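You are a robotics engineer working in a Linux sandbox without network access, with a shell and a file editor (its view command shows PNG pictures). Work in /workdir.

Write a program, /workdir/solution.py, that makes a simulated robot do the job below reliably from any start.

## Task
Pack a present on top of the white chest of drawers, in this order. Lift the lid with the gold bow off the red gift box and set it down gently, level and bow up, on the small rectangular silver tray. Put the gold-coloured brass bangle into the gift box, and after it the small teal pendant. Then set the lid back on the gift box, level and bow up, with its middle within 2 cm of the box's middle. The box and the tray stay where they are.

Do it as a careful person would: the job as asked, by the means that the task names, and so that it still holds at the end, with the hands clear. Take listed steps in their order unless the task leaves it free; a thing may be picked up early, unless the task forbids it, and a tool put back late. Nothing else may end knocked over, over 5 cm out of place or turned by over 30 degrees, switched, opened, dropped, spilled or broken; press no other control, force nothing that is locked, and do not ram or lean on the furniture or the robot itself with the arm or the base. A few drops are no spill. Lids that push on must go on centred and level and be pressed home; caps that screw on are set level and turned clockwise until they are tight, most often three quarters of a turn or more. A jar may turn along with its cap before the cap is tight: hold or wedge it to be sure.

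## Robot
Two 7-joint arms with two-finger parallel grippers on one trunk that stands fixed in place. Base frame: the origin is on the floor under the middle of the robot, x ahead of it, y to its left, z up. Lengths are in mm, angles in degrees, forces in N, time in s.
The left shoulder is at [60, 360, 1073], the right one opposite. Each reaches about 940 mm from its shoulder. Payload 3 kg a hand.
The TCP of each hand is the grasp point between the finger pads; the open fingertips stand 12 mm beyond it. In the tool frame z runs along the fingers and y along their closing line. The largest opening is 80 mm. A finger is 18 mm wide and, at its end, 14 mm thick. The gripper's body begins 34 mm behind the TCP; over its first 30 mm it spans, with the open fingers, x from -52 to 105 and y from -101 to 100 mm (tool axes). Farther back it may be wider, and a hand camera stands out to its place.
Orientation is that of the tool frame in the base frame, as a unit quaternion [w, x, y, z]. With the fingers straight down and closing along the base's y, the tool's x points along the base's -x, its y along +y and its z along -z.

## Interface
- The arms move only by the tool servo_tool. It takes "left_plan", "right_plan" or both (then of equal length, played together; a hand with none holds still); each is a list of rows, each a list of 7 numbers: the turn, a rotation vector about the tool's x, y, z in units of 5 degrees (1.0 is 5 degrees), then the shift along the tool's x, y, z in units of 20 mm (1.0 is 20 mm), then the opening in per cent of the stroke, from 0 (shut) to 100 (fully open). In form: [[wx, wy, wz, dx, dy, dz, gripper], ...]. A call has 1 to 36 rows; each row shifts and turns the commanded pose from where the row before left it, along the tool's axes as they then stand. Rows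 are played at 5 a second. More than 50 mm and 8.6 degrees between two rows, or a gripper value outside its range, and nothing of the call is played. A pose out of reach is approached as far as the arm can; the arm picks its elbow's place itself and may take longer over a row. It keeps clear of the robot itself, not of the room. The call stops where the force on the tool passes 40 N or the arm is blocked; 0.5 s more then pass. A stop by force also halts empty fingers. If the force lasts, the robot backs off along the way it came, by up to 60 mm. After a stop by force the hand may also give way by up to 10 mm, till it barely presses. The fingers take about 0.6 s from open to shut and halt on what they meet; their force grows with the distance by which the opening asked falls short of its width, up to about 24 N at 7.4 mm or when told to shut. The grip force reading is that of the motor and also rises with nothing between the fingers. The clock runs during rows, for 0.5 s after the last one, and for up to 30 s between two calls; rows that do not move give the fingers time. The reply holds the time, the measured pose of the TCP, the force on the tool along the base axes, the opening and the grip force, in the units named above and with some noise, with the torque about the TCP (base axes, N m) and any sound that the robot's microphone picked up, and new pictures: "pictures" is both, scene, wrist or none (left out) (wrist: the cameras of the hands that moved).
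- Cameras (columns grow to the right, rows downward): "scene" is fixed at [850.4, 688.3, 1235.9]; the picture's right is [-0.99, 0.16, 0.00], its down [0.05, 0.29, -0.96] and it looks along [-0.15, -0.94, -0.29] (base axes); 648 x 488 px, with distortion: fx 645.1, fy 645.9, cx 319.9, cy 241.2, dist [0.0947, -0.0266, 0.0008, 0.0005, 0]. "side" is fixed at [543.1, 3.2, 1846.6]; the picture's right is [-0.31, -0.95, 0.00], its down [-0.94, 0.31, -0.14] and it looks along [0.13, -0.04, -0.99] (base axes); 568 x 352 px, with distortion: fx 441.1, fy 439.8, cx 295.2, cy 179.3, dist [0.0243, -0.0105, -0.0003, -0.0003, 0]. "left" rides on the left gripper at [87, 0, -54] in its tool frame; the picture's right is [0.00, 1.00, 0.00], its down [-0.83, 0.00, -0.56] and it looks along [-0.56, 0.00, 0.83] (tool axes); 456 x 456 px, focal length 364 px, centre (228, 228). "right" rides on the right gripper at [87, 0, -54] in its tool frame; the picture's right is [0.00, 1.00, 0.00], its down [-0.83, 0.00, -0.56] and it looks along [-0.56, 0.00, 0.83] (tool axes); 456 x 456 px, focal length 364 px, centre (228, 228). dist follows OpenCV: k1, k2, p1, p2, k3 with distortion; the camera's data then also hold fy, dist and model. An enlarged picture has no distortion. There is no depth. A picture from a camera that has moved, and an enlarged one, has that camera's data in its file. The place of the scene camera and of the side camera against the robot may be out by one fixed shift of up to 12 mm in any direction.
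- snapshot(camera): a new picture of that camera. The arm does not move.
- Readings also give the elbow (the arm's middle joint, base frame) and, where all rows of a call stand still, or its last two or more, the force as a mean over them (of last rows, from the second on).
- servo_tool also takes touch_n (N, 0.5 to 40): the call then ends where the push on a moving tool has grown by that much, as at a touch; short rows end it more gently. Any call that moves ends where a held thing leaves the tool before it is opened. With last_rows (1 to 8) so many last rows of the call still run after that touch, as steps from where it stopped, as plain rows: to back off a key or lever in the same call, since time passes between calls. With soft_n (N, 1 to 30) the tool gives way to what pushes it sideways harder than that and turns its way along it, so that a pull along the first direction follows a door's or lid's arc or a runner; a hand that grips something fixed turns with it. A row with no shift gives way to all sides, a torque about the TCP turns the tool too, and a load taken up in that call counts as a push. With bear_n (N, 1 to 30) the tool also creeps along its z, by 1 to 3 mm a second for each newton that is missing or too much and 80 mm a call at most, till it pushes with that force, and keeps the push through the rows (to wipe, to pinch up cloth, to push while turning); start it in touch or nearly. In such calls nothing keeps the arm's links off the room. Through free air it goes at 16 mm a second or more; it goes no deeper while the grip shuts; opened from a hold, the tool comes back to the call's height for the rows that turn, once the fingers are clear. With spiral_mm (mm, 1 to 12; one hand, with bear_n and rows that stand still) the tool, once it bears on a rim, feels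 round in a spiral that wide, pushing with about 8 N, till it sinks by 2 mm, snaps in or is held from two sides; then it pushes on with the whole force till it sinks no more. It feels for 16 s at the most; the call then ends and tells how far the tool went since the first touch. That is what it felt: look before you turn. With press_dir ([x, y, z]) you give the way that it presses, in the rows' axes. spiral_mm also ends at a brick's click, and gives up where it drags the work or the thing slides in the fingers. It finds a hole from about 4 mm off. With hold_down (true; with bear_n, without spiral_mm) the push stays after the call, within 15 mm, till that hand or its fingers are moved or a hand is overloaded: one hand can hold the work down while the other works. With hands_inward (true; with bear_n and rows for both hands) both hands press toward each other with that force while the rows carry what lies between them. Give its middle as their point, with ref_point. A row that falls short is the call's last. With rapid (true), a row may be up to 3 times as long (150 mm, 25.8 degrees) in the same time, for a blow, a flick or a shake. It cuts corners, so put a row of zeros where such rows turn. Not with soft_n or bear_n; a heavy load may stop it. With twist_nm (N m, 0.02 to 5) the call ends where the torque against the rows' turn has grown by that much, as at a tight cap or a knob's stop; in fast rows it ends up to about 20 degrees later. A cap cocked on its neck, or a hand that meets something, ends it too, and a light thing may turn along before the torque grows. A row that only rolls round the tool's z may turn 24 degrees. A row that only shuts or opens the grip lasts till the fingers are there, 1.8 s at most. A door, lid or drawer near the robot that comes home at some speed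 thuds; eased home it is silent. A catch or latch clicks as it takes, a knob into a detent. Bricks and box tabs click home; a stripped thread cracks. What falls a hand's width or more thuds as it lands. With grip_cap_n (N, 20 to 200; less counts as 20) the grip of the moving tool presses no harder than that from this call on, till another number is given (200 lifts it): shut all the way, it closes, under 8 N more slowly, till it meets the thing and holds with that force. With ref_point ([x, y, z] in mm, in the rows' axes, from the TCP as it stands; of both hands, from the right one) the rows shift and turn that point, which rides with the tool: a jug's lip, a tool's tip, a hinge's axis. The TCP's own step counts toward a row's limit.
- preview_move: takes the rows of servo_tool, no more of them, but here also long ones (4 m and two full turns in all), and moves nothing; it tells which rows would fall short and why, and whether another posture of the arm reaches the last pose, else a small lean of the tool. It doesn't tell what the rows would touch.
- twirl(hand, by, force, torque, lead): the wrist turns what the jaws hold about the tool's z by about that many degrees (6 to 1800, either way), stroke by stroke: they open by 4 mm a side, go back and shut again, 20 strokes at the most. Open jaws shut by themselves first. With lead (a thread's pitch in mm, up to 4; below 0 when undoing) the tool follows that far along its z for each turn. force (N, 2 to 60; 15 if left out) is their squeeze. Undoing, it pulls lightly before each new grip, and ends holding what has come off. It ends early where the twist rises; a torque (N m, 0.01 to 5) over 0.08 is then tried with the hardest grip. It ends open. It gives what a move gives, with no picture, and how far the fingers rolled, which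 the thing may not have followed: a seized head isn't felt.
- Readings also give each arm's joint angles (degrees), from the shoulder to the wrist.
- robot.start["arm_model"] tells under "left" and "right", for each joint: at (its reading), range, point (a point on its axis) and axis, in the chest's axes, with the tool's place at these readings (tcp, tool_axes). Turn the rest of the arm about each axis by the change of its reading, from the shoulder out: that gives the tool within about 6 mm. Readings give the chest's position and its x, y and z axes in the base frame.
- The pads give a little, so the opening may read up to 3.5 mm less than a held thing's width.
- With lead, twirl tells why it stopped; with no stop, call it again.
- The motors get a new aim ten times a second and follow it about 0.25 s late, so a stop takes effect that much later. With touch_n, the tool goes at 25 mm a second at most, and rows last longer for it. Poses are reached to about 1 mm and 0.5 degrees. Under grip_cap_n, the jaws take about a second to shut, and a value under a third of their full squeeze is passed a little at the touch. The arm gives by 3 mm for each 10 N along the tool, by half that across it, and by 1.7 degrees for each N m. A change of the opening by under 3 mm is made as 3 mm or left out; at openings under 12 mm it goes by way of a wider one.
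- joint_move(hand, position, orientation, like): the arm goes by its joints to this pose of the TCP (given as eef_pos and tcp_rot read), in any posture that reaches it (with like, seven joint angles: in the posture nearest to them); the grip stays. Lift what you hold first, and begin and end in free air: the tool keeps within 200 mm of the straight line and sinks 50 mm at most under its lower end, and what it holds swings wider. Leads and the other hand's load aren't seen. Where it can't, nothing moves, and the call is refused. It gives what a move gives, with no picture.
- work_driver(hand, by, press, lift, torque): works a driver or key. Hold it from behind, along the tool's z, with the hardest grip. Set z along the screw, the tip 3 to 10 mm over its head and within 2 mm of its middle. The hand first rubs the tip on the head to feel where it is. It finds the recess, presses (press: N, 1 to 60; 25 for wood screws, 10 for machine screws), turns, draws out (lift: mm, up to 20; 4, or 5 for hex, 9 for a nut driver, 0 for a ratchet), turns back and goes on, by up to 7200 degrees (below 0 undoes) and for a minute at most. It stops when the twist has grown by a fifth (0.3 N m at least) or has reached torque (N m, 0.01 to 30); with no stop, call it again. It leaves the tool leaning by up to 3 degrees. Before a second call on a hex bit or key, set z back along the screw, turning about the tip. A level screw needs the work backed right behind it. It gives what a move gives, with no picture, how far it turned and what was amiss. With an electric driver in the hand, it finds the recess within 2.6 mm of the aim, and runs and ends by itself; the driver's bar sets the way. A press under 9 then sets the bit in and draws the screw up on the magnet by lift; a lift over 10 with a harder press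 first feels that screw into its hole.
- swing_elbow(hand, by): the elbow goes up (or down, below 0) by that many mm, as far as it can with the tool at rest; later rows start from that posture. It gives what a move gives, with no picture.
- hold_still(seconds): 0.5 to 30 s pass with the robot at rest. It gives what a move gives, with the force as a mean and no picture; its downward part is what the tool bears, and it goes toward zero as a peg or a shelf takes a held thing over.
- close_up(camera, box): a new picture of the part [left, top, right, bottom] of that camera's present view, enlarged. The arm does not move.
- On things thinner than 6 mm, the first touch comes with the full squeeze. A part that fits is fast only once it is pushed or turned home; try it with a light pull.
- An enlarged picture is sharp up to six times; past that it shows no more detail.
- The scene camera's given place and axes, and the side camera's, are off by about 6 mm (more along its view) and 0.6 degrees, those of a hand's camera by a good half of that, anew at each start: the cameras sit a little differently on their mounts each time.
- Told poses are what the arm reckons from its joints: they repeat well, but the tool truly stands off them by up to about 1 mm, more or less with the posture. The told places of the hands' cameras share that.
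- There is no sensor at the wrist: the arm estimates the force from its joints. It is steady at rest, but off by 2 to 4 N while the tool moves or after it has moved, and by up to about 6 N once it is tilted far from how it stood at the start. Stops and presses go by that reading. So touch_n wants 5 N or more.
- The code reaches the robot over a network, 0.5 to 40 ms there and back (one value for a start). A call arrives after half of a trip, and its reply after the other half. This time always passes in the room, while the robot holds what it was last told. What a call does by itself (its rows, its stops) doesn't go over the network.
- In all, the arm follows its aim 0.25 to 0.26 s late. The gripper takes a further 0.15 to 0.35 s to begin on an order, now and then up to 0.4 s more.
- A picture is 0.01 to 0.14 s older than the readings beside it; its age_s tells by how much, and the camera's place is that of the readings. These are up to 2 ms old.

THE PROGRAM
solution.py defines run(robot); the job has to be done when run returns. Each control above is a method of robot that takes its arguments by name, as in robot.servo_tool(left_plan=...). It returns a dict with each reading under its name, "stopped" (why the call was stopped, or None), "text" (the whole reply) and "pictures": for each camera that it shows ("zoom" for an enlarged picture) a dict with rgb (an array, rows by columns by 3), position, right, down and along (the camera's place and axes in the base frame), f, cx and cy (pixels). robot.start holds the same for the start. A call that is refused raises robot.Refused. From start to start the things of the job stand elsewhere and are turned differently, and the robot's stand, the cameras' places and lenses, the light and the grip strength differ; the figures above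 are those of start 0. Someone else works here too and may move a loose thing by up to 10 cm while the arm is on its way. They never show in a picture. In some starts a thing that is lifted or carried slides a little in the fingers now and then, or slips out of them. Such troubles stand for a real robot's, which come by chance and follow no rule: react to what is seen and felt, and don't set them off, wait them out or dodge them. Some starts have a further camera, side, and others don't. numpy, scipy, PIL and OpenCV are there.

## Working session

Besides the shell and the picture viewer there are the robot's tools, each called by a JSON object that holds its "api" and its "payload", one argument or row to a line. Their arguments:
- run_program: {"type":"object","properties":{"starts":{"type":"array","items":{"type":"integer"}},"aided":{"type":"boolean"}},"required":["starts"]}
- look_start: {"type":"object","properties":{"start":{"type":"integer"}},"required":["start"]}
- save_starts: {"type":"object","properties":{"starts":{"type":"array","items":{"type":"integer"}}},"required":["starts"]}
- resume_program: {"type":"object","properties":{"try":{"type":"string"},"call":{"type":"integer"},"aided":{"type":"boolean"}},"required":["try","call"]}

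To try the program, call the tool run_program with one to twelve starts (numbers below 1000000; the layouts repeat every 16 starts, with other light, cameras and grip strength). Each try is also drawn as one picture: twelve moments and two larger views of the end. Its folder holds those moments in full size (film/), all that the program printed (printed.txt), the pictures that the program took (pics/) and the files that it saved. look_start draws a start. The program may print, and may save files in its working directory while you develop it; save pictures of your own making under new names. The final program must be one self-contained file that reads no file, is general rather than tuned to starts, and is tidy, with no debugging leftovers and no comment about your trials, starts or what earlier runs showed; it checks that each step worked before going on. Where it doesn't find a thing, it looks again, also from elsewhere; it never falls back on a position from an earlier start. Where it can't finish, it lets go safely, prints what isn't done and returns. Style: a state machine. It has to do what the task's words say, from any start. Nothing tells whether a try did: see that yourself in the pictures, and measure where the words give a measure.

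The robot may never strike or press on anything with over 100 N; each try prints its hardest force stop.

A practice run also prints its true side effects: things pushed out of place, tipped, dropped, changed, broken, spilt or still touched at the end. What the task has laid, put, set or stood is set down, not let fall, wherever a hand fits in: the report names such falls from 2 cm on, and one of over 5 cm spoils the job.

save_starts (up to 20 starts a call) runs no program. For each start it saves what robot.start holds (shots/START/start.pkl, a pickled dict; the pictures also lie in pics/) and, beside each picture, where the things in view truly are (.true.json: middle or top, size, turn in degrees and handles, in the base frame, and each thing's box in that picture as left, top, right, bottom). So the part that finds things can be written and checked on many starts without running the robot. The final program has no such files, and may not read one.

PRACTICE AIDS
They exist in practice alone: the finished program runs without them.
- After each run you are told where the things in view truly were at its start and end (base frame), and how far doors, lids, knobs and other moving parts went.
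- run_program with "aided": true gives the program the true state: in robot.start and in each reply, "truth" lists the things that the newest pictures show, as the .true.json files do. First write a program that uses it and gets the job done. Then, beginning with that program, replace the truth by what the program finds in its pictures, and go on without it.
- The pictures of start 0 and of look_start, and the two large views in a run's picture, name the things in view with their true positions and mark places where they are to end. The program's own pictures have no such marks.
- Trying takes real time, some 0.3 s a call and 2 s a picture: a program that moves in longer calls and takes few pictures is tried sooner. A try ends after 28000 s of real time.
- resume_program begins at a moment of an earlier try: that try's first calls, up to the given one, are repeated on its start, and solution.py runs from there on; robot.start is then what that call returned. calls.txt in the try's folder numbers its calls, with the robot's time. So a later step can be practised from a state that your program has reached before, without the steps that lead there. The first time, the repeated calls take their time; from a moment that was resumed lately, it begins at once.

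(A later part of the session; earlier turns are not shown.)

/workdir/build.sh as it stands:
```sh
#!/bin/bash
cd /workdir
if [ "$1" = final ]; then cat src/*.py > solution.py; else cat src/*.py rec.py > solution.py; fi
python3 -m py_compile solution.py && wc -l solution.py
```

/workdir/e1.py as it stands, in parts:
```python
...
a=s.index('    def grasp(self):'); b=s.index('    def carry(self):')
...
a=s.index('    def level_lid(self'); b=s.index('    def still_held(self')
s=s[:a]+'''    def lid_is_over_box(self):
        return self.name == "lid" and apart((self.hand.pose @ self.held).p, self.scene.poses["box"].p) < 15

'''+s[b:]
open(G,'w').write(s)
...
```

{"api": "run_program", "payload": {
  "starts": [201,202,203,204,205,206,207,208,209,210,211,212]
}}

```text
start 201: the program ran to its end; ended at 300 s after 187 calls; force stops 0; side effects: none; picture: runs/050_start201/film.png
truly, at the start (base frame, mm): box lid middle [749.0, 31.0, 892.0], turned 180.0 degrees; silver tray top [664.0, 163.0, 864.0], turned 8.0 degrees; brass bangle middle [931.0, -103.0, 868.0], turned -39.0 degrees; gift box middle [749.0, 31.0, 876.0], turned 180.0 degrees; teal resin pendant middle [616.0, 40.0, 863.0], turned 103.0 degrees; rubber stamp middle [620.0, -194.0, 899.0], turned -90.0 degrees; ink pad middle [670.0, -314.0, 868.0], turned -90.0 degrees; kitchen scale tare button middle [584.0, 275.0, 879.0], slid to -0.0 (shut 0.0, open 2.0); kitchen scale middle [670.0, 330.0, 869.0], turned -90.0 degrees; bottom right small parts cabinet drawer middle [915.0, -146.0, 1160.0], slid to 0.0 (shut 0.0, open 125.0); silver display tray middle [664.0, 163.0, 864.0], turned 8.0 degrees; pencil middle [883.0, -374.0, 949.0], turned -29.0 degrees; middle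 right small parts cabinet drawer middle [915.0, -146.0, 1257.0], slid to 0.0 (shut 0.0, open 125.0); bottom third small parts cabinet drawer middle [915.0, -49.0, 1160.0], slid to 0.0 (shut 0.0, open 125.0); pen middle [886.0, -405.0, 935.0], turned 29.0 degrees; marker pen middle [913.0, -373.0, 931.0], turned 17.0 degrees
truly, at the end (base frame, mm): box lid middle [751.0, 32.0, 892.0], turned -177.0 degrees; silver tray top [664.0, 163.0, 864.0], turned 8.0 degrees; brass bangle middle [749.0, 31.0, 872.0], turned -42.0 degrees; gift box middle [751.0, 31.0, 876.0], turned -178.0 degrees; teal resin pendant middle [743.0, 32.0, 867.0], turned 78.0 degrees; kitchen scale middle [670.0, 330.0, 869.0], turned -90.0 degrees; kitchen scale tare button middle [584.0, 275.0, 879.0], slid to -0.0 (shut 0.0, open 2.0); ink pad middle [670.0, -314.0, 868.0], turned -90.0 degrees; rubber stamp middle [620.0, -194.0, 899.0], turned -90.0 degrees; pencil middle [883.0, -374.0, 949.0], turned -29.0 degrees; pen middle [886.0, -405.0, 935.0], turned 29.0 degrees; silver display tray middle [664.0, 163.0, 864.0], turned 8.0 degrees; marker pen middle [913.0, -373.0, 931.0], turned 17.0 degrees; pen pot middle [910.0, -390.0, 909.0], turned -90.0 degrees
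truly, parts that move: kitchen scale tare button slides from 0 (shut) to 2 (open) mm: -0 at the start, -0 to -0 on the way, -0 at the end; bottom right small parts cabinet drawer slides from 0 (shut) to 125 (open) mm: 0 at the start, 0 to 0 on the way, 0 at the end; middle right small parts cabinet drawer slides from 0 (shut) to 125 (open) mm: 0 at the start, 0 to 0 on the way, 0 at the end; bottom third small parts cabinet drawer slides from 0 (shut) to 125 (open) mm: 0 at the start, 0 to 0 on the way, 0 at the end; bottom left small parts cabinet drawer slides from 0 (shut) to 125 (open) mm: 0 at the start, 0 to 0 on the way, 0 at the end; middle left small parts cabinet drawer slides from 0 (shut) to 125 (open) mm: 0 at the start, 0 to 0 on the way, 0 at the end; top left small parts cabinet drawer slides from 0 (shut) to 125 (open) mm: 0 at the start, 0 to 0 on the way, 0 at the end; middle second small parts cabinet drawer slides from 0 (shut) to 125 (open) mm: 0 at the start, 0 to 0 on the way, 0 at the end
Setback: stopped in row 9 (right hand): the held thing left the tool; the commanded pose is now the measured one
Lost the lid
The lid has slid in the fingers
The present is packed.

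start 202: the program ran to its end; ended at 207 s after 126 calls; force stops 0; side effects: none; picture: runs/050_start202/film.png
truly, at the start (base frame, mm): box lid middle [868.0, -75.0, 892.0], turned -180.0 degrees; silver tray top [798.0, 132.0, 864.0], turned 179.0 degrees; brass bangle middle [634.0, -285.0, 868.0], turned 151.0 degrees; gift box middle [868.0, -75.0, 876.0], turned -180.0 degrees; teal resin pendant middle [694.0, 39.0, 863.0], turned 146.0 degrees; kitchen scale tare button middle [634.0, 225.0, 879.0], slid to -0.0 (shut 0.0, open 2.0); rubber stamp middle [739.0, -300.0, 899.0], turned -90.0 degrees; kitchen scale middle [720.0, 280.0, 869.0], turned -90.0 degrees; ink pad middle [789.0, -420.0, 868.0], turned -90.0 degrees; silver display tray middle [798.0, 132.0, 864.0], turned 179.0 degrees; pencil middle [933.0, -424.0, 949.0], turned -29.0 degrees; bottom right small parts cabinet drawer middle [965.0, -196.0, 1160.0], slid to 0.0 (shut 0.0, open 125.0); pen middle [936.0, -455.0, 935.0], turned 29.0 degrees; middle right small parts cabinet drawer middle [965.0, -196.0, 1257.0], slid to 0.0 (shut 0.0, open 125.0); marker pen middle [963.0, -423.0, 931.0], turned 17.0 degrees
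truly, at the end (base frame, mm): box lid middle [869.0, -76.0, 892.0], turned -179.0 degrees; silver tray top [798.0, 132.0, 864.0], turned 179.0 degrees; brass bangle middle [872.0, -76.0, 872.0], turned 170.0 degrees; gift box middle [870.0, -76.0, 876.0], turned -180.0 degrees; teal resin pendant middle [866.0, -78.0, 867.0], turned 123.0 degrees; rubber stamp middle [739.0, -300.0, 899.0], turned -90.0 degrees; ink pad middle [789.0, -420.0, 868.0], turned -90.0 degrees; kitchen scale tare button middle [634.0, 225.0, 879.0], slid to -0.0 (shut 0.0, open 2.0); kitchen scale middle [720.0, 280.0, 869.0], turned -90.0 degrees; pencil middle [933.0, -424.0, 949.0], turned -29.0 degrees; pen middle [936.0, -455.0, 935.0], turned 29.0 degrees
truly, parts that move: kitchen scale tare button slides from 0 (shut) to 2 (open) mm: -0 at the start, -0 to -0 on the way, -0 at the end; bottom right small parts cabinet drawer slides from 0 (shut) to 125 (open) mm: 0 at the start, 0 to 0 on the way, 0 at the end; middle right small parts cabinet drawer slides from 0 (shut) to 125 (open) mm: 0 at the start, 0 to 0 on the way, 0 at the end; bottom left small parts cabinet drawer slides from 0 (shut) to 125 (open) mm: 0 at the start, 0 to 0 on the way, 0 at the end; middle left small parts cabinet drawer slides from 0 (shut) to 125 (open) mm: 0 at the start, 0 to 0 on the way, 0 at the end; bottom third small parts cabinet drawer slides from 0 (shut) to 125 (open) mm: 0 at the start, 0 to 0 on the way, 0 at the end; middle third small parts cabinet drawer slides from 0 (shut) to 125 (open) mm: 0 at the start, 0 to 0 on the way, 0 at the end; middle second small parts cabinet drawer slides from 0 (shut) to 125 (open) mm: 0 at the start, 0 to 0 on the way, 0 at the end
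The present is packed.

start 203: the program ran to its end; ended at 217 s after 137 calls; force stops 0; side effects: none; picture: runs/050_start203/film.png
truly, at the start (base frame, mm): box lid middle [799.0, -23.0, 892.0], turned 180.0 degrees; silver tray top [873.0, 98.0, 864.0], turned -171.0 degrees; brass bangle middle [890.0, -223.0, 868.0], turned 72.0 degrees; gift box middle [799.0, -23.0, 876.0], turned 180.0 degrees; teal resin pendant middle [662.0, 37.0, 863.0], turned 101.0 degrees; rubber stamp middle [670.0, -248.0, 899.0], turned -90.0 degrees; kitchen scale tare button middle [634.0, 225.0, 879.0], slid to -0.0 (shut 0.0, open 2.0); kitchen scale middle [720.0, 280.0, 869.0], turned -90.0 degrees; ink pad middle [720.0, -368.0, 868.0], turned -90.0 degrees; bottom right small parts cabinet drawer middle [965.0, -196.0, 1160.0], slid to 0.0 (shut 0.0, open 125.0); middle right small parts cabinet drawer middle [965.0, -196.0, 1257.0], slid to 0.0 (shut 0.0, open 125.0); bottom third small parts cabinet drawer middle [965.0, -99.0, 1160.0], slid to 0.0 (shut 0.0, open 125.0); middle third small parts cabinet drawer middle [965.0, -99.0, 1257.0], slid to 0.0 (shut 0.0, open 125.0); silver hook clasp middle [927.0, 102.0, 1230.0], turned -100.0 degrees; bottom second small parts cabinet drawer middle [965.0, -2.0, 1160.0], slid to 0.0 (shut 0.0, open 125.0); top third small parts cabinet drawer middle [965.0, -99.0, 1354.0], slid to 0.0 (shut 0.0, open 125.0)
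truly, at the end (base frame, mm): box lid middle [800.0, -25.0, 892.0], turned -179.0 degrees; silver tray top [873.0, 98.0, 864.0], turned -171.0 degrees; brass bangle middle [798.0, -26.0, 872.0], turned 81.0 degrees; gift box middle [800.0, -25.0, 876.0], turned -179.0 degrees; teal resin pendant middle [794.0, -26.0, 867.0], turned 88.0 degrees; ink pad middle [720.0, -368.0, 868.0], turned -90.0 degrees; rubber stamp middle [670.0, -248.0, 899.0], turned -90.0 degrees; kitchen scale tare button middle [634.0, 225.0, 879.0], slid to -0.0 (shut 0.0, open 2.0); kitchen scale middle [720.0, 280.0, 869.0], turned -90.0 degrees; pencil middle [933.0, -424.0, 949.0], turned -29.0 degrees; pen middle [936.0, -455.0, 935.0], turned 29.0 degrees
truly, parts that move: kitchen scale tare button slides from 0 (shut) to 2 (open) mm: -0 at the start, -0 to -0 on the way, -0 at the end; bottom right small parts cabinet drawer slides from 0 (shut) to 125 (open) mm: 0 at the start, 0 to 0 on the way, 0 at the end; middle right small parts cabinet drawer slides from 0 (shut) to 125 (open) mm: 0 at the start, 0 to 0 on the way, 0 at the end; bottom third small parts cabinet drawer slides from 0 (shut) to 125 (open) mm: 0 at the start, 0 to 0 on the way, 0 at the end; middle third small parts cabinet drawer slides from 0 (shut) to 125 (open) mm: 0 at the start, 0 to 0 on the way, 0 at the end; bottom second small parts cabinet drawer slides from 0 (shut) to 125 (open) mm: 0 at the start, 0 to 0 on the way, 0 at the end; top third small parts cabinet drawer slides from 0 (shut) to 125 (open) mm: 0 at the start, 0 to 0 on the way, 0 at the end; middle second small parts cabinet drawer slides from 0 (shut) to 125 (open) mm: 0 at the start, 0 to 0 on the way, 0 at the end
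The present is packed.

start 204: the program ran to its end; ended at 216 s after 132 calls; force stops 0; side effects: none; picture: runs/050_start204/film.png
truly, at the start (base frame, mm): box lid middle [820.0, -25.0, 892.0], turned 180.0 degrees; silver tray top [730.0, 165.0, 864.0], turned 177.0 degrees; brass bangle middle [588.0, -105.0, 868.0], turned -130.0 degrees; gift box middle [820.0, -25.0, 876.0], turned 180.0 degrees; teal resin pendant middle [940.0, -170.0, 863.0], turned 34.0 degrees; rubber stamp middle [691.0, -250.0, 899.0], turned -90.0 degrees; kitchen scale tare button middle [584.0, 275.0, 879.0], slid to -0.0 (shut 0.0, open 2.0); kitchen scale middle [670.0, 330.0, 869.0], turned -90.0 degrees; ink pad middle [741.0, -370.0, 868.0], turned -90.0 degrees; silver display tray middle [730.0, 165.0, 864.0], turned 177.0 degrees; bottom left small parts cabinet drawer middle [915.0, 145.0, 1160.0], slid to 0.0 (shut 0.0, open 125.0); pencil middle [883.0, -374.0, 949.0], turned -29.0 degrees; bottom right small parts cabinet drawer middle [915.0, -146.0, 1160.0], slid to 0.0 (shut 0.0, open 125.0); middle left small parts cabinet drawer middle [915.0, 145.0, 1257.0], slid to 0.0 (shut 0.0, open 125.0); pen middle [886.0, -405.0, 935.0], turned 29.0 degrees; bottom second small parts cabinet drawer middle [915.0, 48.0, 1160.0], slid to 0.0 (shut 0.0, open 125.0)
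truly, at the end (base frame, mm): box lid middle [821.0, -34.0, 892.0], turned -178.0 degrees; silver tray top [730.0, 165.0, 864.0], turned 177.0 degrees; brass bangle middle [818.0, -31.0, 872.0], turned -168.0 degrees; gift box middle [820.0, -34.0, 876.0], turned -178.0 degrees; teal resin pendant middle [813.0, -29.0, 867.0], turned 57.0 degrees; kitchen scale middle [670.0, 330.0, 869.0], turned -90.0 degrees; kitchen scale tare button middle [584.0, 275.0, 879.0], slid to -0.0 (shut 0.0, open 2.0); ink pad middle [741.0, -370.0, 868.0], turned -90.0 degrees; rubber stamp middle [691.0, -250.0, 899.0], turned -90.0 degrees; pencil middle [883.0, -374.0, 949.0], turned -29.0 degrees; pen middle [886.0, -405.0, 935.0], turned 29.0 degrees; pen middle [909.0, -418.0, 935.0], turned 91.0 degrees; marker pen middle [913.0, -373.0, 931.0], turned 17.0 degrees; pencil middle [938.0, -406.0, 949.0], turned 150.0 degrees; pen pot middle [910.0, -390.0, 909.0], turned -90.0 degrees; pen middle [935.0, -376.0, 935.0], turned -152.0 degrees
truly, parts that move: kitchen scale tare button slides from 0 (shut) to 2 (open) mm: -0 at the start, -0 to -0 on the way, -0 at the end; bottom left small parts cabinet drawer slides from 0 (shut) to 125 (open) mm: 0 at the start, 0 to 0 on the way, 0 at the end; bottom right small parts cabinet drawer slides from 0 (shut) to 125 (open) mm: 0 at the start, 0 to 0 on the way, 0 at the end; middle left small parts cabinet drawer slides from 0 (shut) to 125 (open) mm: 0 at the start, 0 to 0 on the way, 0 at the end; bottom second small parts cabinet drawer slides from 0 (shut) to 125 (open) mm: 0 at the start, 0 to 0 on the way, 0 at the end; middle right small parts cabinet drawer slides from 0 (shut) to 125 (open) mm: 0 at the start, 0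 to 0 on the way, 0 at the end; top right small parts cabinet drawer slides from 0 (shut) to 125 (open) mm: 0 at the start, 0 to 0 on the way, 0 at the end; middle second small parts cabinet drawer slides from 0 (shut) to 125 (open) mm: 0 at the start, 0 to 0 on the way, 0 at the end
The present is packed.

start 205: the program ran to its end; ended at 212 s after 130 calls; force stops 0; side effects: none; picture: runs/050_start205/film.png
truly, at the start (base frame, mm): box lid middle [792.0, -25.0, 892.0], turned 180.0 degrees; silver tray top [674.0, 54.0, 864.0], turned 82.0 degrees; brass bangle middle [752.0, -139.0, 868.0], turned 161.0 degrees; gift box middle [792.0, -25.0, 876.0], turned 180.0 degrees; teal resin pendant middle [615.0, -93.0, 863.0], turned 138.0 degrees; rubber stamp middle [663.0, -250.0, 899.0], turned -90.0 degrees; ink pad middle [713.0, -370.0, 868.0], turned -90.0 degrees; kitchen scale tare button middle [584.0, 275.0, 879.0], slid to -0.0 (shut 0.0, open 2.0); silver display tray middle [674.0, 54.0, 864.0], turned 82.0 degrees; bottom right small parts cabinet drawer middle [915.0, -146.0, 1160.0], slid to 0.0 (shut 0.0, open 125.0); pencil middle [883.0, -374.0, 949.0], turned -29.0 degrees; pen middle [886.0, -405.0, 935.0], turned 29.0 degrees; kitchen scale middle [670.0, 330.0, 869.0], turned -90.0 degrees; middle right small parts cabinet drawer middle [915.0, -146.0, 1257.0], slid to 0.0 (shut 0.0, open 125.0); marker pen middle [913.0, -373.0, 931.0], turned 17.0 degrees; bottom third small parts cabinet drawer middle [915.0, -49.0, 1160.0], slid to 0.0 (shut 0.0, open 125.0)
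truly, at the end (base frame, mm): box lid middle [793.0, -24.0, 892.0], turned -179.0 degrees; silver tray top [674.0, 54.0, 864.0], turned 82.0 degrees; brass bangle middle [793.0, -25.0, 872.0], turned 143.0 degrees; gift box middle [793.0, -25.0, 876.0], turned -179.0 degrees; teal resin pendant middle [786.0, -28.0, 867.0], turned 116.0 degrees; kitchen scale middle [670.0, 330.0, 869.0], turned -90.0 degrees; kitchen scale tare button middle [584.0, 275.0, 879.0], slid to -0.0 (shut 0.0, open 2.0); ink pad middle [713.0, -370.0, 868.0], turned -90.0 degrees; rubber stamp middle [663.0, -250.0, 899.0], turned -90.0 degrees; pencil middle [883.0, -374.0, 949.0], turned -29.0 degrees; pen middle [886.0, -405.0, 935.0], turned 29.0 degrees; pen middle [909.0, -418.0, 935.0], turned 91.0 degrees; marker pen middle [913.0, -373.0, 931.0], turned 17.0 degrees; pencil middle [938.0, -406.0, 949.0], turned 150.0 degrees; pen pot middle [910.0, -390.0, 909.0], turned -90.0 degrees; pen middle [935.0, -376.0, 935.0], turned -152.0 degrees
truly, parts that move: kitchen scale tare button slides from 0 (shut) to 2 (open) mm: -0 at the start, -0 to -0 on the way, -0 at the end; bottom right small parts cabinet drawer slides from 0 (shut) to 125 (open) mm: 0 at the start, 0 to 0 on the way, 0 at the end; middle right small parts cabinet drawer slides from 0 (shut) to 125 (open) mm: 0 at the start, 0 to 0 on the way, 0 at the end; bottom third small parts cabinet drawer slides from 0 (shut) to 125 (open) mm: 0 at the start, 0 to 0 on the way, 0 at the end; bottom left small parts cabinet drawer slides from 0 (shut) to 125 (open) mm: 0 at the start, 0 to 0 on the way, 0 at the end; middle left small parts cabinet drawer slides from 0 (shut) to 125 (open) mm: 0 at the start, 0 to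 0 on the way, 0 at the end; top right small parts cabinet drawer slides from 0 (shut) to 125 (open) mm: 0 at the start, 0 to 0 on the way, 0 at the end; middle second small parts cabinet drawer slides from 0 (shut) to 125 (open) mm: 0 at the start, 0 to 0 on the way, 0 at the end
The present is packed.

start 206: the program ran to its end; ended at 206 s after 127 calls; force stops 0; side effects: none; picture: runs/050_start206/film.png
truly, at the start (base frame, mm): box lid middle [849.0, 13.0, 892.0], turned 180.0 degrees; silver tray top [756.0, 163.0, 864.0], turned 90.0 degrees; brass bangle middle [872.0, 118.0, 868.0], turned 1.0 degrees; gift box middle [849.0, 13.0, 876.0], turned 180.0 degrees; teal resin pendant middle [701.0, -43.0, 863.0], turned 17.0 degrees; rubber stamp middle [720.0, -212.0, 899.0], turned -90.0 degrees; kitchen scale tare button middle [684.0, 275.0, 879.0], slid to -0.0 (shut 0.0, open 2.0); kitchen scale middle [770.0, 330.0, 869.0], turned -90.0 degrees; ink pad middle [770.0, -332.0, 868.0], turned -90.0 degrees; silver hook clasp middle [977.0, 152.0, 1230.0], turned -100.0 degrees; silver display tray middle [756.0, 163.0, 864.0], turned 90.0 degrees; middle left small parts cabinet drawer middle [1015.0, 145.0, 1257.0], slid to 0.0 (shut 0.0, open 125.0); bottom left small parts cabinet drawer middle [1015.0, 145.0, 1160.0], slid to 0.0 (shut 0.0, open 125.0)
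truly, at the end (base frame, mm): box lid middle [849.0, 12.0, 892.0], turned -178.0 degrees; silver tray top [756.0, 163.0, 864.0], turned 90.0 degrees; brass bangle middle [851.0, 9.0, 872.0], turned -7.0 degrees; gift box middle [850.0, 12.0, 876.0], turned -178.0 degrees; teal resin pendant middle [848.0, 12.0, 867.0], turned 45.0 degrees; kitchen scale tare button middle [684.0, 275.0, 879.0], slid to -0.0 (shut 0.0, open 2.0); ink pad middle [770.0, -332.0, 868.0], turned -90.0 degrees; kitchen scale middle [770.0, 330.0, 869.0], turned -90.0 degrees; rubber stamp middle [720.0, -212.0, 899.0], turned -90.0 degrees
truly, parts that move: kitchen scale tare button slides from 0 (shut) to 2 (open) mm: -0 at the start, -0 to -0 on the way, -0 at the end; middle left small parts cabinet drawer slides from 0 (shut) to 125 (open) mm: 0 at the start, 0 to 0 on the way, 0 at the end; bottom left small parts cabinet drawer slides from 0 (shut) to 125 (open) mm: 0 at the start, 0 to 0 on the way, 0 at the end; top left small parts cabinet drawer slides from 0 (shut) to 125 (open) mm: 0 at the start, 0 to 0 on the way, 0 at the end; middle second small parts cabinet drawer slides from 0 (shut) to 125 (open) mm: 0 at the start, 0 to 0 on the way, 0 at the end; bottom second small parts cabinet drawer slides from 0 (shut) to 125 (open) mm: 0 at the start, 0 to 0 on the way, 0 at the end; top second small parts cabinet drawer slides from 0 (shut) to 125 (open) mm: 0 at the start, 0 to 0 on the way, 0 at the end; middle third small parts cabinet drawer slides from 0 (shut) to 125 (open) mm: 0 at the start, 0 to 0 on the way, 0 at the end
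The present is packed.

start 207: the program ran to its end; ended at 245 s after 142 calls; force stops 0; side effects: none; picture: runs/050_start207/film.png
truly, at the start (base frame, mm): box lid middle [848.0, -75.0, 892.0], turned 180.0 degrees; silver tray top [644.0, 58.0, 864.0], turned 56.0 degrees; brass bangle middle [954.0, -328.0, 868.0], turned 112.0 degrees; gift box middle [848.0, -75.0, 876.0], turned 180.0 degrees; teal resin pendant middle [631.0, -100.0, 863.0], turned 10.0 degrees; kitchen scale tare button middle [634.0, 225.0, 879.0], slid to -0.0 (shut 0.0, open 2.0); rubber stamp middle [719.0, -300.0, 899.0], turned -90.0 degrees; silver display tray middle [644.0, 58.0, 864.0], turned 56.0 degrees; ink pad middle [769.0, -420.0, 868.0], turned -90.0 degrees; kitchen scale middle [720.0, 280.0, 869.0], turned -90.0 degrees; pencil middle [933.0, -424.0, 949.0], turned -29.0 degrees; pen middle [936.0, -455.0, 935.0], turned 29.0 degrees
truly, at the end (base frame, mm): box lid middle [848.0, -75.0, 892.0], turned -180.0 degrees; silver tray top [644.0, 58.0, 864.0], turned 56.0 degrees; brass bangle middle [849.0, -73.0, 872.0], turned 133.0 degrees; teal resin pendant middle [845.0, -71.0, 867.0], turned 67.0 degrees; rubber stamp middle [719.0, -300.0, 899.0], turned -90.0 degrees; ink pad middle [769.0, -420.0, 868.0], turned -90.0 degrees; kitchen scale tare button middle [634.0, 225.0, 879.0], slid to -0.0 (shut 0.0, open 2.0); kitchen scale middle [720.0, 280.0, 869.0], turned -90.0 degrees; pencil middle [933.0, -424.0, 949.0], turned -29.0 degrees; pen middle [936.0, -455.0, 935.0], turned 29.0 degrees
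truly, parts that move: kitchen scale tare button slides from 0 (shut) to 2 (open) mm: -0 at the start, -0 to -0 on the way, -0 at the end; bottom left small parts cabinet drawer slides from 0 (shut) to 125 (open) mm: 0 at the start, 0 to 0 on the way, 0 at the end; middle left small parts cabinet drawer slides from 0 (shut) to 125 (open) mm: 0 at the start, 0 to 0 on the way, 0 at the end; bottom right small parts cabinet drawer slides from 0 (shut) to 125 (open) mm: 0 at the start, 0 to 0 on the way, 0 at the end; middle right small parts cabinet drawer slides from 0 (shut) to 125 (open) mm: 0 at the start, 0 to 0 on the way, 0 at the end; top right small parts cabinet drawer slides from 0 (shut) to 125 (open) mm: 0 at the start, 0 to 0 on the way, 0 at the end; bottom third small parts cabinet drawer slides from 0 (shut) to 125 (open) mm: 0 at the start, 0 to 0 on the way, 0 at the end; middle third small parts cabinet drawer slides from 0 (shut) to 125 (open) mm: 0 at the start, 0 to 0 on the way, 0 at the end
The present is packed.

start 208: the program ran to its end; ended at 220 s after 132 calls; force stops 0; side effects: none; picture: runs/050_start208/film.png
truly, at the start (base frame, mm): box lid middle [832.0, -75.0, 892.0], turned 180.0 degrees; silver tray top [903.0, 53.0, 864.0], turned -3.0 degrees; brass bangle middle [630.0, -103.0, 868.0], turned 165.0 degrees; gift box middle [832.0, -75.0, 876.0], turned 180.0 degrees; teal resin pendant middle [905.0, -280.0, 863.0], turned 108.0 degrees; kitchen scale tare button middle [634.0, 225.0, 879.0], slid to -0.0 (shut 0.0, open 2.0); rubber stamp middle [704.0, -300.0, 899.0], turned -90.0 degrees; kitchen scale middle [720.0, 280.0, 869.0], turned -90.0 degrees; ink pad middle [754.0, -420.0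, 868.0], turned -90.0 degrees; bottom right small parts cabinet drawer middle [965.0, -196.0, 1160.0], slid to 0.0 (shut 0.0, open 125.0); pencil middle [933.0, -424.0, 949.0], turned -29.0 degrees; bottom left small parts cabinet drawer middle [965.0, 95.0, 1160.0], slid to 0.0 (shut 0.0, open 125.0); pen middle [936.0, -455.0, 935.0], turned 29.0 degrees; bottom third small parts cabinet drawer middle [965.0, -99.0, 1160.0], slid to 0.0 (shut 0.0, open 125.0); middle left small parts cabinet drawer middle [965.0, 95.0, 1257.0], slid to 0.0 (shut 0.0, open 125.0); marker pen middle [962.0, -423.0, 931.0], turned 17.0 degrees
truly, at the end (base frame, mm): box lid middle [833.0, -75.0, 892.0], turned -177.0 degrees; silver tray top [903.0, 53.0, 864.0], turned -3.0 degrees; brass bangle middle [833.0, -74.0, 872.0], turned 167.0 degrees; gift box middle [833.0, -75.0, 876.0], turned -177.0 degrees; teal resin pendant middle [828.0, -76.0, 867.0], turned 120.0 degrees; rubber stamp middle [704.0, -300.0, 899.0], turned -90.0 degrees; ink pad middle [754.0, -420.0, 868.0], turned -90.0 degrees; kitchen scale tare button middle [634.0, 225.0, 879.0], slid to -0.0 (shut 0.0, open 2.0); kitchen scale middle [720.0, 280.0, 869.0], turned -90.0 degrees; pencil middle [933.0, -424.0, 949.0], turned -29.0 degrees
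truly, parts that move: kitchen scale tare button slides from 0 (shut) to 2 (open) mm: -0 at the start, -0 to -0 on the way, -0 at the end; bottom right small parts cabinet drawer slides from 0 (shut) to 125 (open) mm: 0 at the start, 0 to 0 on the way, 0 at the end; bottom left small parts cabinet drawer slides from 0 (shut) to 125 (open) mm: 0 at the start, 0 to 0 on the way, 0 at the end; bottom third small parts cabinet drawer slides from 0 (shut) to 125 (open) mm: 0 at the start, 0 to 0 on the way, 0 at the end; middle left small parts cabinet drawer slides from 0 (shut) to 125 (open) mm: 0 at the start, 0 to 0 on the way, 0 at the end; middle third small parts cabinet drawer slides from 0 (shut) to 125 (open) mm: 0 at the start, 0 to 0 on the way, 0 at the end; top left small parts cabinet drawer slides from 0 (shut) to 125 (open) mm: 0 at the start, 0 to 0 on the way, 0 at the end; middle second small parts cabinet drawer slides from 0 (shut) to 125 (open) mm: 0 at the start, 0 to 0 on the way, 0 at the end
The present is packed.

start 209: the program ran to its end; ended at 438 s after 227 calls; force stops 0; side effects: none; picture: runs/050_start209/film.png
truly, at the start (base frame, mm): box lid middle [907.0, -75.0, 892.0], turned 180.0 degrees; silver tray top [644.0, 74.0, 864.0], turned -37.0 degrees; brass bangle middle [984.0, -263.0, 868.0], turned 80.0 degrees; gift box middle [907.0, -75.0, 876.0], turned 180.0 degrees; teal resin pendant middle [620.0, -223.0, 863.0], turned 162.0 degrees; kitchen scale tare button middle [634.0, 225.0, 879.0], slid to -0.0 (shut 0.0, open 2.0); middle left small parts cabinet drawer middle [965.0, 95.0, 1257.0], slid to 0.0 (shut 0.0, open 125.0); bottom left small parts cabinet drawer middle [965.0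, 95.0, 1160.0], slid to 0.0 (shut 0.0, open 125.0); rubber stamp middle [779.0, -300.0, 899.0], turned -90.0 degrees; kitchen scale middle [720.0, 280.0, 869.0], turned -90.0 degrees; top left small parts cabinet drawer middle [965.0, 95.0, 1354.0], slid to 0.0 (shut 0.0, open 125.0); silver display tray middle [644.0, 74.0, 864.0], turned -37.0 degrees; middle second small parts cabinet drawer middle [965.0, -2.0, 1257.0], slid to 0.0 (shut 0.0, open 125.0); bottom second small parts cabinet drawer middle [965.0, -2.0, 1160.0], slid to 0.0 (shut 0.0, open 125.0); top second small parts cabinet drawer middle [965.0, -2.0, 1354.0], slid to 0.0 (shut 0.0, open 125.0); ink pad middle [829.0, -420.0, 868.0], turned -90.0 degrees
truly, at the end (base frame, mm): box lid middle [906.0, -79.0, 892.0], turned 179.0 degrees; silver tray top [644.0, 74.0, 864.0], turned -37.0 degrees; brass bangle middle [908.0, -78.0, 872.0], turned 68.0 degrees; gift box middle [906.0, -79.0, 876.0], turned 179.0 degrees; teal resin pendant middle [910.0, -80.0, 867.0], turned -129.0 degrees; kitchen scale tare button middle [634.0, 225.0, 879.0], slid to -0.0 (shut 0.0, open 2.0); kitchen scale middle [720.0, 280.0, 869.0], turned -90.0 degrees; rubber stamp middle [779.0, -300.0, 899.0], turned -90.0 degrees; ink pad middle [829.0, -420.0, 868.0], turned -90.0 degrees; pencil middle [933.0, -424.0, 949.0], turned -29.0 degrees; pen middle [936.0, -455.0, 935.0], turned 29.0 degrees
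truly, parts that move: kitchen scale tare button slides from 0 (shut) to 2 (open) mm: -0 at the start, -0 to -0 on the way, -0 at the end; middle left small parts cabinet drawer slides from 0 (shut) to 125 (open) mm: 0 at the start, 0 to 0 on the way, 0 at the end; bottom left small parts cabinet drawer slides from 0 (shut) to 125 (open) mm: 0 at the start, 0 to 0 on the way, 0 at the end; top left small parts cabinet drawer slides from 0 (shut) to 125 (open) mm: 0 at the start, 0 to 0 on the way, 0 at the end; middle second small parts cabinet drawer slides from 0 (shut) to 125 (open) mm: 0 at the start, 0 to 0 on the way, 0 at the end; bottom second small parts cabinet drawer slides from 0 (shut) to 125 (open) mm: 0 at the start, 0 to 0 on the way, 0 at the end; top second small parts cabinet drawer slides from 0 (shut) to 125 (open) mm: 0 at the start, 0 to 0 on the way, 0 at the end; bottom right small parts cabinet drawer slides from 0 (shut) to 125 (open) mm: 0 at the start, 0 to 0 on the way, 0 at the end
No clear way to take the bangle
Setback: no clear way
No clear way to take the pendant
The present is packed.

start 210: the program ran to its end; ended at 210 s after 132 calls; force stops 0; side effects: none; picture: runs/050_start210/film.png
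truly, at the start (base frame, mm): box lid middle [836.0, -25.0, 892.0], turned 180.0 degrees; silver tray top [683.0, 119.0, 864.0], turned -23.0 degrees; brass bangle middle [811.0, -250.0, 868.0], turned 14.0 degrees; gift box middle [836.0, -25.0, 876.0], turned 180.0 degrees; teal resin pendant middle [653.0, -174.0, 863.0], turned -12.0 degrees; kitchen scale tare button middle [584.0, 275.0, 879.0], slid to -0.0 (shut 0.0, open 2.0); bottom left small parts cabinet drawer middle [915.0, 145.0, 1160.0], slid to 0.0 (shut 0.0, open 125.0); kitchen scale middle [670.0, 330.0, 869.0], turned -90.0 degrees; rubber stamp middle [707.0, -250.0, 899.0], turned -90.0 degrees; middle left small parts cabinet drawer middle [915.0, 145.0, 1257.0], slid to 0.0 (shut 0.0, open 125.0); silver display tray middle [683.0, 119.0, 864.0], turned -23.0 degrees; ink pad middle [757.0, -370.0, 868.0], turned -90.0 degrees; bottom second small parts cabinet drawer middle [915.0, 48.0, 1160.0], slid to 0.0 (shut 0.0, open 125.0); bottom right small parts cabinet drawer middle [915.0, -146.0, 1160.0], slid to 0.0 (shut 0.0, open 125.0); top left small parts cabinet drawer middle [915.0, 145.0, 1354.0], slid to 0.0 (shut 0.0, open 125.0); pencil middle [883.0, -374.0, 949.0], turned -29.0 degrees
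truly, at the end (base frame, mm): box lid middle [837.0, -25.0, 892.0], turned -179.0 degrees; silver tray top [683.0, 119.0, 864.0], turned -23.0 degrees; brass bangle middle [841.0, -27.0, 872.0], turned 63.0 degrees; gift box middle [838.0, -25.0, 876.0], turned -179.0 degrees; teal resin pendant middle [837.0, -24.0, 867.0], turned 50.0 degrees; kitchen scale middle [670.0, 330.0, 869.0], turned -90.0 degrees; kitchen scale tare button middle [584.0, 275.0, 879.0], slid to -0.0 (shut 0.0, open 2.0); ink pad middle [757.0, -370.0, 868.0], turned -90.0 degrees; rubber stamp middle [707.0, -250.0, 899.0], turned -90.0 degrees; pencil middle [883.0, -374.0, 949.0], turned -29.0 degrees; marker pen middle [913.0, -373.0, 931.0], turned 17.0 degrees; pen pot middle [910.0, -390.0, 909.0], turned -90.0 degrees; pen middle [935.0, -376.0, 935.0], turned -152.0 degrees
truly, parts that move: kitchen scale tare button slides from 0 (shut) to 2 (open) mm: -0 at the start, -0 to -0 on the way, -0 at the end; bottom left small parts cabinet drawer slides from 0 (shut) to 125 (open) mm: 0 at the start, 0 to 0 on the way, 0 at the end; middle left small parts cabinet drawer slides from 0 (shut) to 125 (open) mm: 0 at the start, 0 to 0 on the way, 0 at the end; bottom second small parts cabinet drawer slides from 0 (shut) to 125 (open) mm: 0 at the start, 0 to 0 on the way, 0 at the end; bottom right small parts cabinet drawer slides from 0 (shut) to 125 (open) mm: 0 at the start, 0 to 0 on the way, 0 at the end; top left small parts cabinet drawer slides from 0 (shut) to 125 (open) mm: 0 at the start, 0 to 0 on the way, 0 at the end; middle right small parts cabinet drawer slides from 0 (shut) to 125 (open) mm: 0 at the start, 0 to 0 on the way, 0 at the end; top right small parts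 cabinet drawer slides from 0 (shut) to 125 (open) mm: 0 at the start, 0 to 0 on the way, 0 at the end
The present is packed.

start 211: the program ran to its end; ended at 237 s after 150 calls; force stops 0; side effects: none; picture: runs/050_start211/film.png
truly, at the start (base frame, mm): box lid middle [799.0, -73.0, 892.0], turned -180.0 degrees; silver tray top [749.0, 65.0, 864.0], turned -170.0 degrees; brass bangle middle [834.0, -181.0, 868.0], turned -166.0 degrees; gift box middle [799.0, -73.0, 876.0], turned -180.0 degrees; teal resin pendant middle [668.0, -106.0, 863.0], turned -39.0 degrees; rubber stamp middle [670.0, -298.0, 899.0], turned -90.0 degrees; ink pad middle [720.0, -418.0, 868.0], turned -90.0 degrees; kitchen scale tare button middle [634.0, 175.0, 879.0], slid to -0.0 (shut 0.0, open 2.0); kitchen scale middle [720.0, 230.0, 869.0], turned -90.0 degrees; bottom right small parts cabinet drawer middle [965.0, -246.0, 1160.0], slid to 0.0 (shut 0.0, open 125.0); silver display tray middle [749.0, 65.0, 864.0], turned -170.0 degrees; pencil middle [933.0, -474.0, 949.0], turned -29.0 degrees; middle right small parts cabinet drawer middle [965.0, -246.0, 1257.0], slid to 0.0 (shut 0.0, open 125.0); pen middle [936.0, -505.0, 935.0], turned 29.0 degrees; bottom third small parts cabinet drawer middle [965.0, -148.0, 1160.0], slid to 0.0 (shut 0.0, open 125.0)
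truly, at the end (base frame, mm): box lid middle [798.0, -73.0, 892.0], turned -178.0 degrees; silver tray top [749.0, 65.0, 864.0], turned -170.0 degrees; brass bangle middle [800.0, -72.0, 872.0], turned 153.0 degrees; gift box middle [799.0, -73.0, 876.0], turned -178.0 degrees; teal resin pendant middle [802.0, -70.0, 867.0], turned -62.0 degrees; ink pad middle [720.0, -418.0, 868.0], turned -90.0 degrees; rubber stamp middle [670.0, -298.0, 899.0], turned -90.0 degrees; kitchen scale middle [720.0, 230.0, 869.0], turned -90.0 degrees; kitchen scale tare button middle [634.0, 175.0, 879.0], slid to -0.0 (shut 0.0, open 2.0)
truly, parts that move: kitchen scale tare button slides from 0 (shut) to 2 (open) mm: -0 at the start, -0 to -0 on the way, -0 at the end; bottom right small parts cabinet drawer slides from 0 (shut) to 125 (open) mm: 0 at the start, 0 to 0 on the way, 0 at the end; middle right small parts cabinet drawer slides from 0 (shut) to 125 (open) mm: 0 at the start, 0 to 0 on the way, 0 at the end; bottom third small parts cabinet drawer slides from 0 (shut) to 125 (open) mm: 0 at the start, 0 to 0 on the way, 0 at the end; middle third small parts cabinet drawer slides from 0 (shut) to 125 (open) mm: 0 at the start, 0 to 0 on the way, 0 at the end; top right small parts cabinet drawer slides from 0 (shut) to 125 (open) mm: 0 at the start, 0 to 0 on the way, 0 at the end; top third small parts cabinet drawer slides from 0 (shut) to 125 (open) mm: 0 at the start, 0 to 0 on the way, 0 at the end; middle left small parts cabinet drawer slides from 0 (shut) to 125 (open) mm: 0 at the start, 0 to 0 on the way, 0 at the end
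Setback: stopped in row 3 (right hand): the held thing left the tool; the commanded pose is now the measured one
Lost the pendant
The present is packed.

start 212: the program ran to its end; ended at 210 s after 127 calls; force stops 0; side effects: none; picture: runs/050_start212/film.png
truly, at the start (base frame, mm): box lid middle [799.0, 13.0, 892.0], turned 180.0 degrees; silver tray top [669.0, 15.0, 864.0], turned 172.0 degrees; brass bangle middle [770.0, -165.0, 868.0], turned 148.0 degrees; gift box middle [799.0, 13.0, 876.0], turned 180.0 degrees; teal resin pendant middle [687.0, 123.0, 863.0], turned 5.0 degrees; kitchen scale tare button middle [634.0, 275.0, 879.0], slid to -0.0 (shut 0.0, open 2.0); rubber stamp middle [670.0, -212.0, 899.0], turned -90.0 degrees; kitchen scale middle [720.0, 330.0, 869.0], turned -90.0 degrees; ink pad middle [720.0, -332.0, 868.0], turned -90.0 degrees; bottom right small parts cabinet drawer middle [965.0, -146.0, 1160.0], slid to 0.0 (shut 0.0, open 125.0); middle right small parts cabinet drawer middle [965.0, -146.0, 1257.0], slid to 0.0 (shut 0.0, open 125.0); pencil middle [933.0, -374.0, 949.0], turned -29.0 degrees; bottom left small parts cabinet drawer middle [965.0, 145.0, 1160.0], slid to 0.0 (shut 0.0, open 125.0); silver display tray middle [669.0, 15.0, 864.0], turned 172.0 degrees; bottom third small parts cabinet drawer middle [965.0, -49.0, 1160.0], slid to 0.0 (shut 0.0, open 125.0); pen middle [936.0, -405.0, 935.0], turned 29.0 degrees
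truly, at the end (base frame, mm): box lid middle [799.0, 12.0, 892.0], turned 180.0 degrees; silver tray top [669.0, 15.0, 864.0], turned 172.0 degrees; brass bangle middle [801.0, 9.0, 872.0], turned 152.0 degrees; gift box middle [799.0, 12.0, 876.0], turned -180.0 degrees; teal resin pendant middle [797.0, 10.0, 867.0], turned 56.0 degrees; kitchen scale tare button middle [634.0, 275.0, 879.0], slid to -0.0 (shut 0.0, open 2.0); ink pad middle [720.0, -332.0, 868.0], turned -90.0 degrees; kitchen scale middle [720.0, 330.0, 869.0], turned -90.0 degrees; rubber stamp middle [670.0, -212.0, 899.0], turned -90.0 degrees; pencil middle [933.0, -374.0, 949.0], turned -29.0 degrees; pen middle [936.0, -405.0, 935.0], turned 29.0 degrees
truly, parts that move: kitchen scale tare button slides from 0 (shut) to 2 (open) mm: -0 at the start, -0 to -0 on the way, -0 at the end; bottom right small parts cabinet drawer slides from 0 (shut) to 125 (open) mm: 0 at the start, 0 to 0 on the way, 0 at the end; middle right small parts cabinet drawer slides from 0 (shut) to 125 (open) mm: 0 at the start, 0 to 0 on the way, 0 at the end; bottom left small parts cabinet drawer slides from 0 (shut) to 125 (open) mm: 0 at the start, 0 to 0 on the way, 0 at the end; bottom third small parts cabinet drawer slides from 0 (shut) to 125 (open) mm: 0 at the start, 0 to 0 on the way, 0 at the end; top right small parts cabinet drawer slides from 0 (shut) to 125 (open) mm: 0 at the start, 0 to 0 on the way, 0 at the end; middle left small parts cabinet drawer slides from 0 (shut) to 125 (open) mm: 0 at the start, 0 to 0 on the way, 0 at the end; top left small parts cabinet drawer slides from 0 (shut) to 125 (open) mm: 0 at the start, 0 to 0 on the way, 0 at the end
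The present is packed.
```

```bash
cd /workdir && python3 - <<'E'
import cv2,numpy as np
ims=[cv2.imread('runs/050_start%d/film.png'%s)[:600] for s in (201,209,211)]
cv2.imwrite('v/a.png',cv2.resize(np.vstack(ims),None,fx=0.85,fy=0.85,interpolation=cv2.INTER_AREA))
E
ls runs/050_start209/pics | grep png | tr '\n' ' ' | sed 's/.png//g; s/_right/r/g; s/_left/l/g'
```

```text
000l 000r 000_scene 000_side 009l 011l 014l 019r 022r 024r 033r 035r 041r 044r 046r 050r 056r 060r 065r 069r 074r 084l 086l 089l 093r 096r 098r 106r 108r 112r 116r 127r 129r 135r 139r 141r 149r 154r 158r 161r 168r 177r 184l 186l 188l 193r 195r 197r 203r 206r 209r 216r 219r 221r 231r 235r 238r 244r 247r 250r 255r 259r 
```

View /workdir/v/a.png

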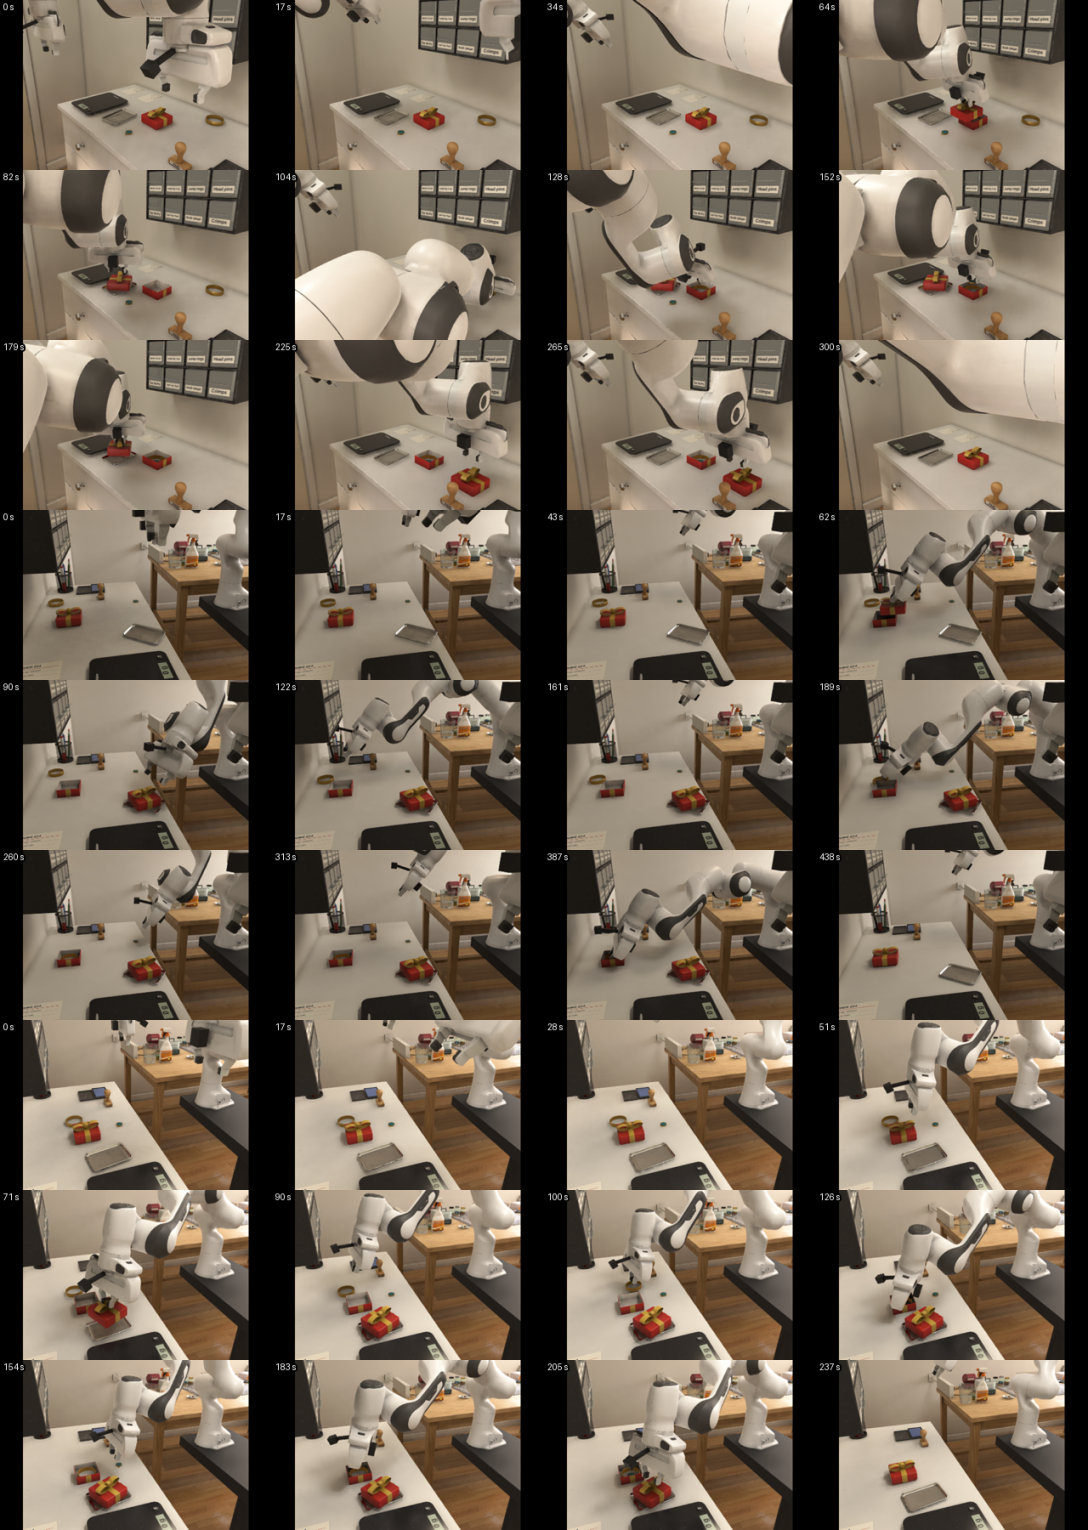

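```bash
cd /workdir && ./build.sh
```

```text
1952 solution.py
```

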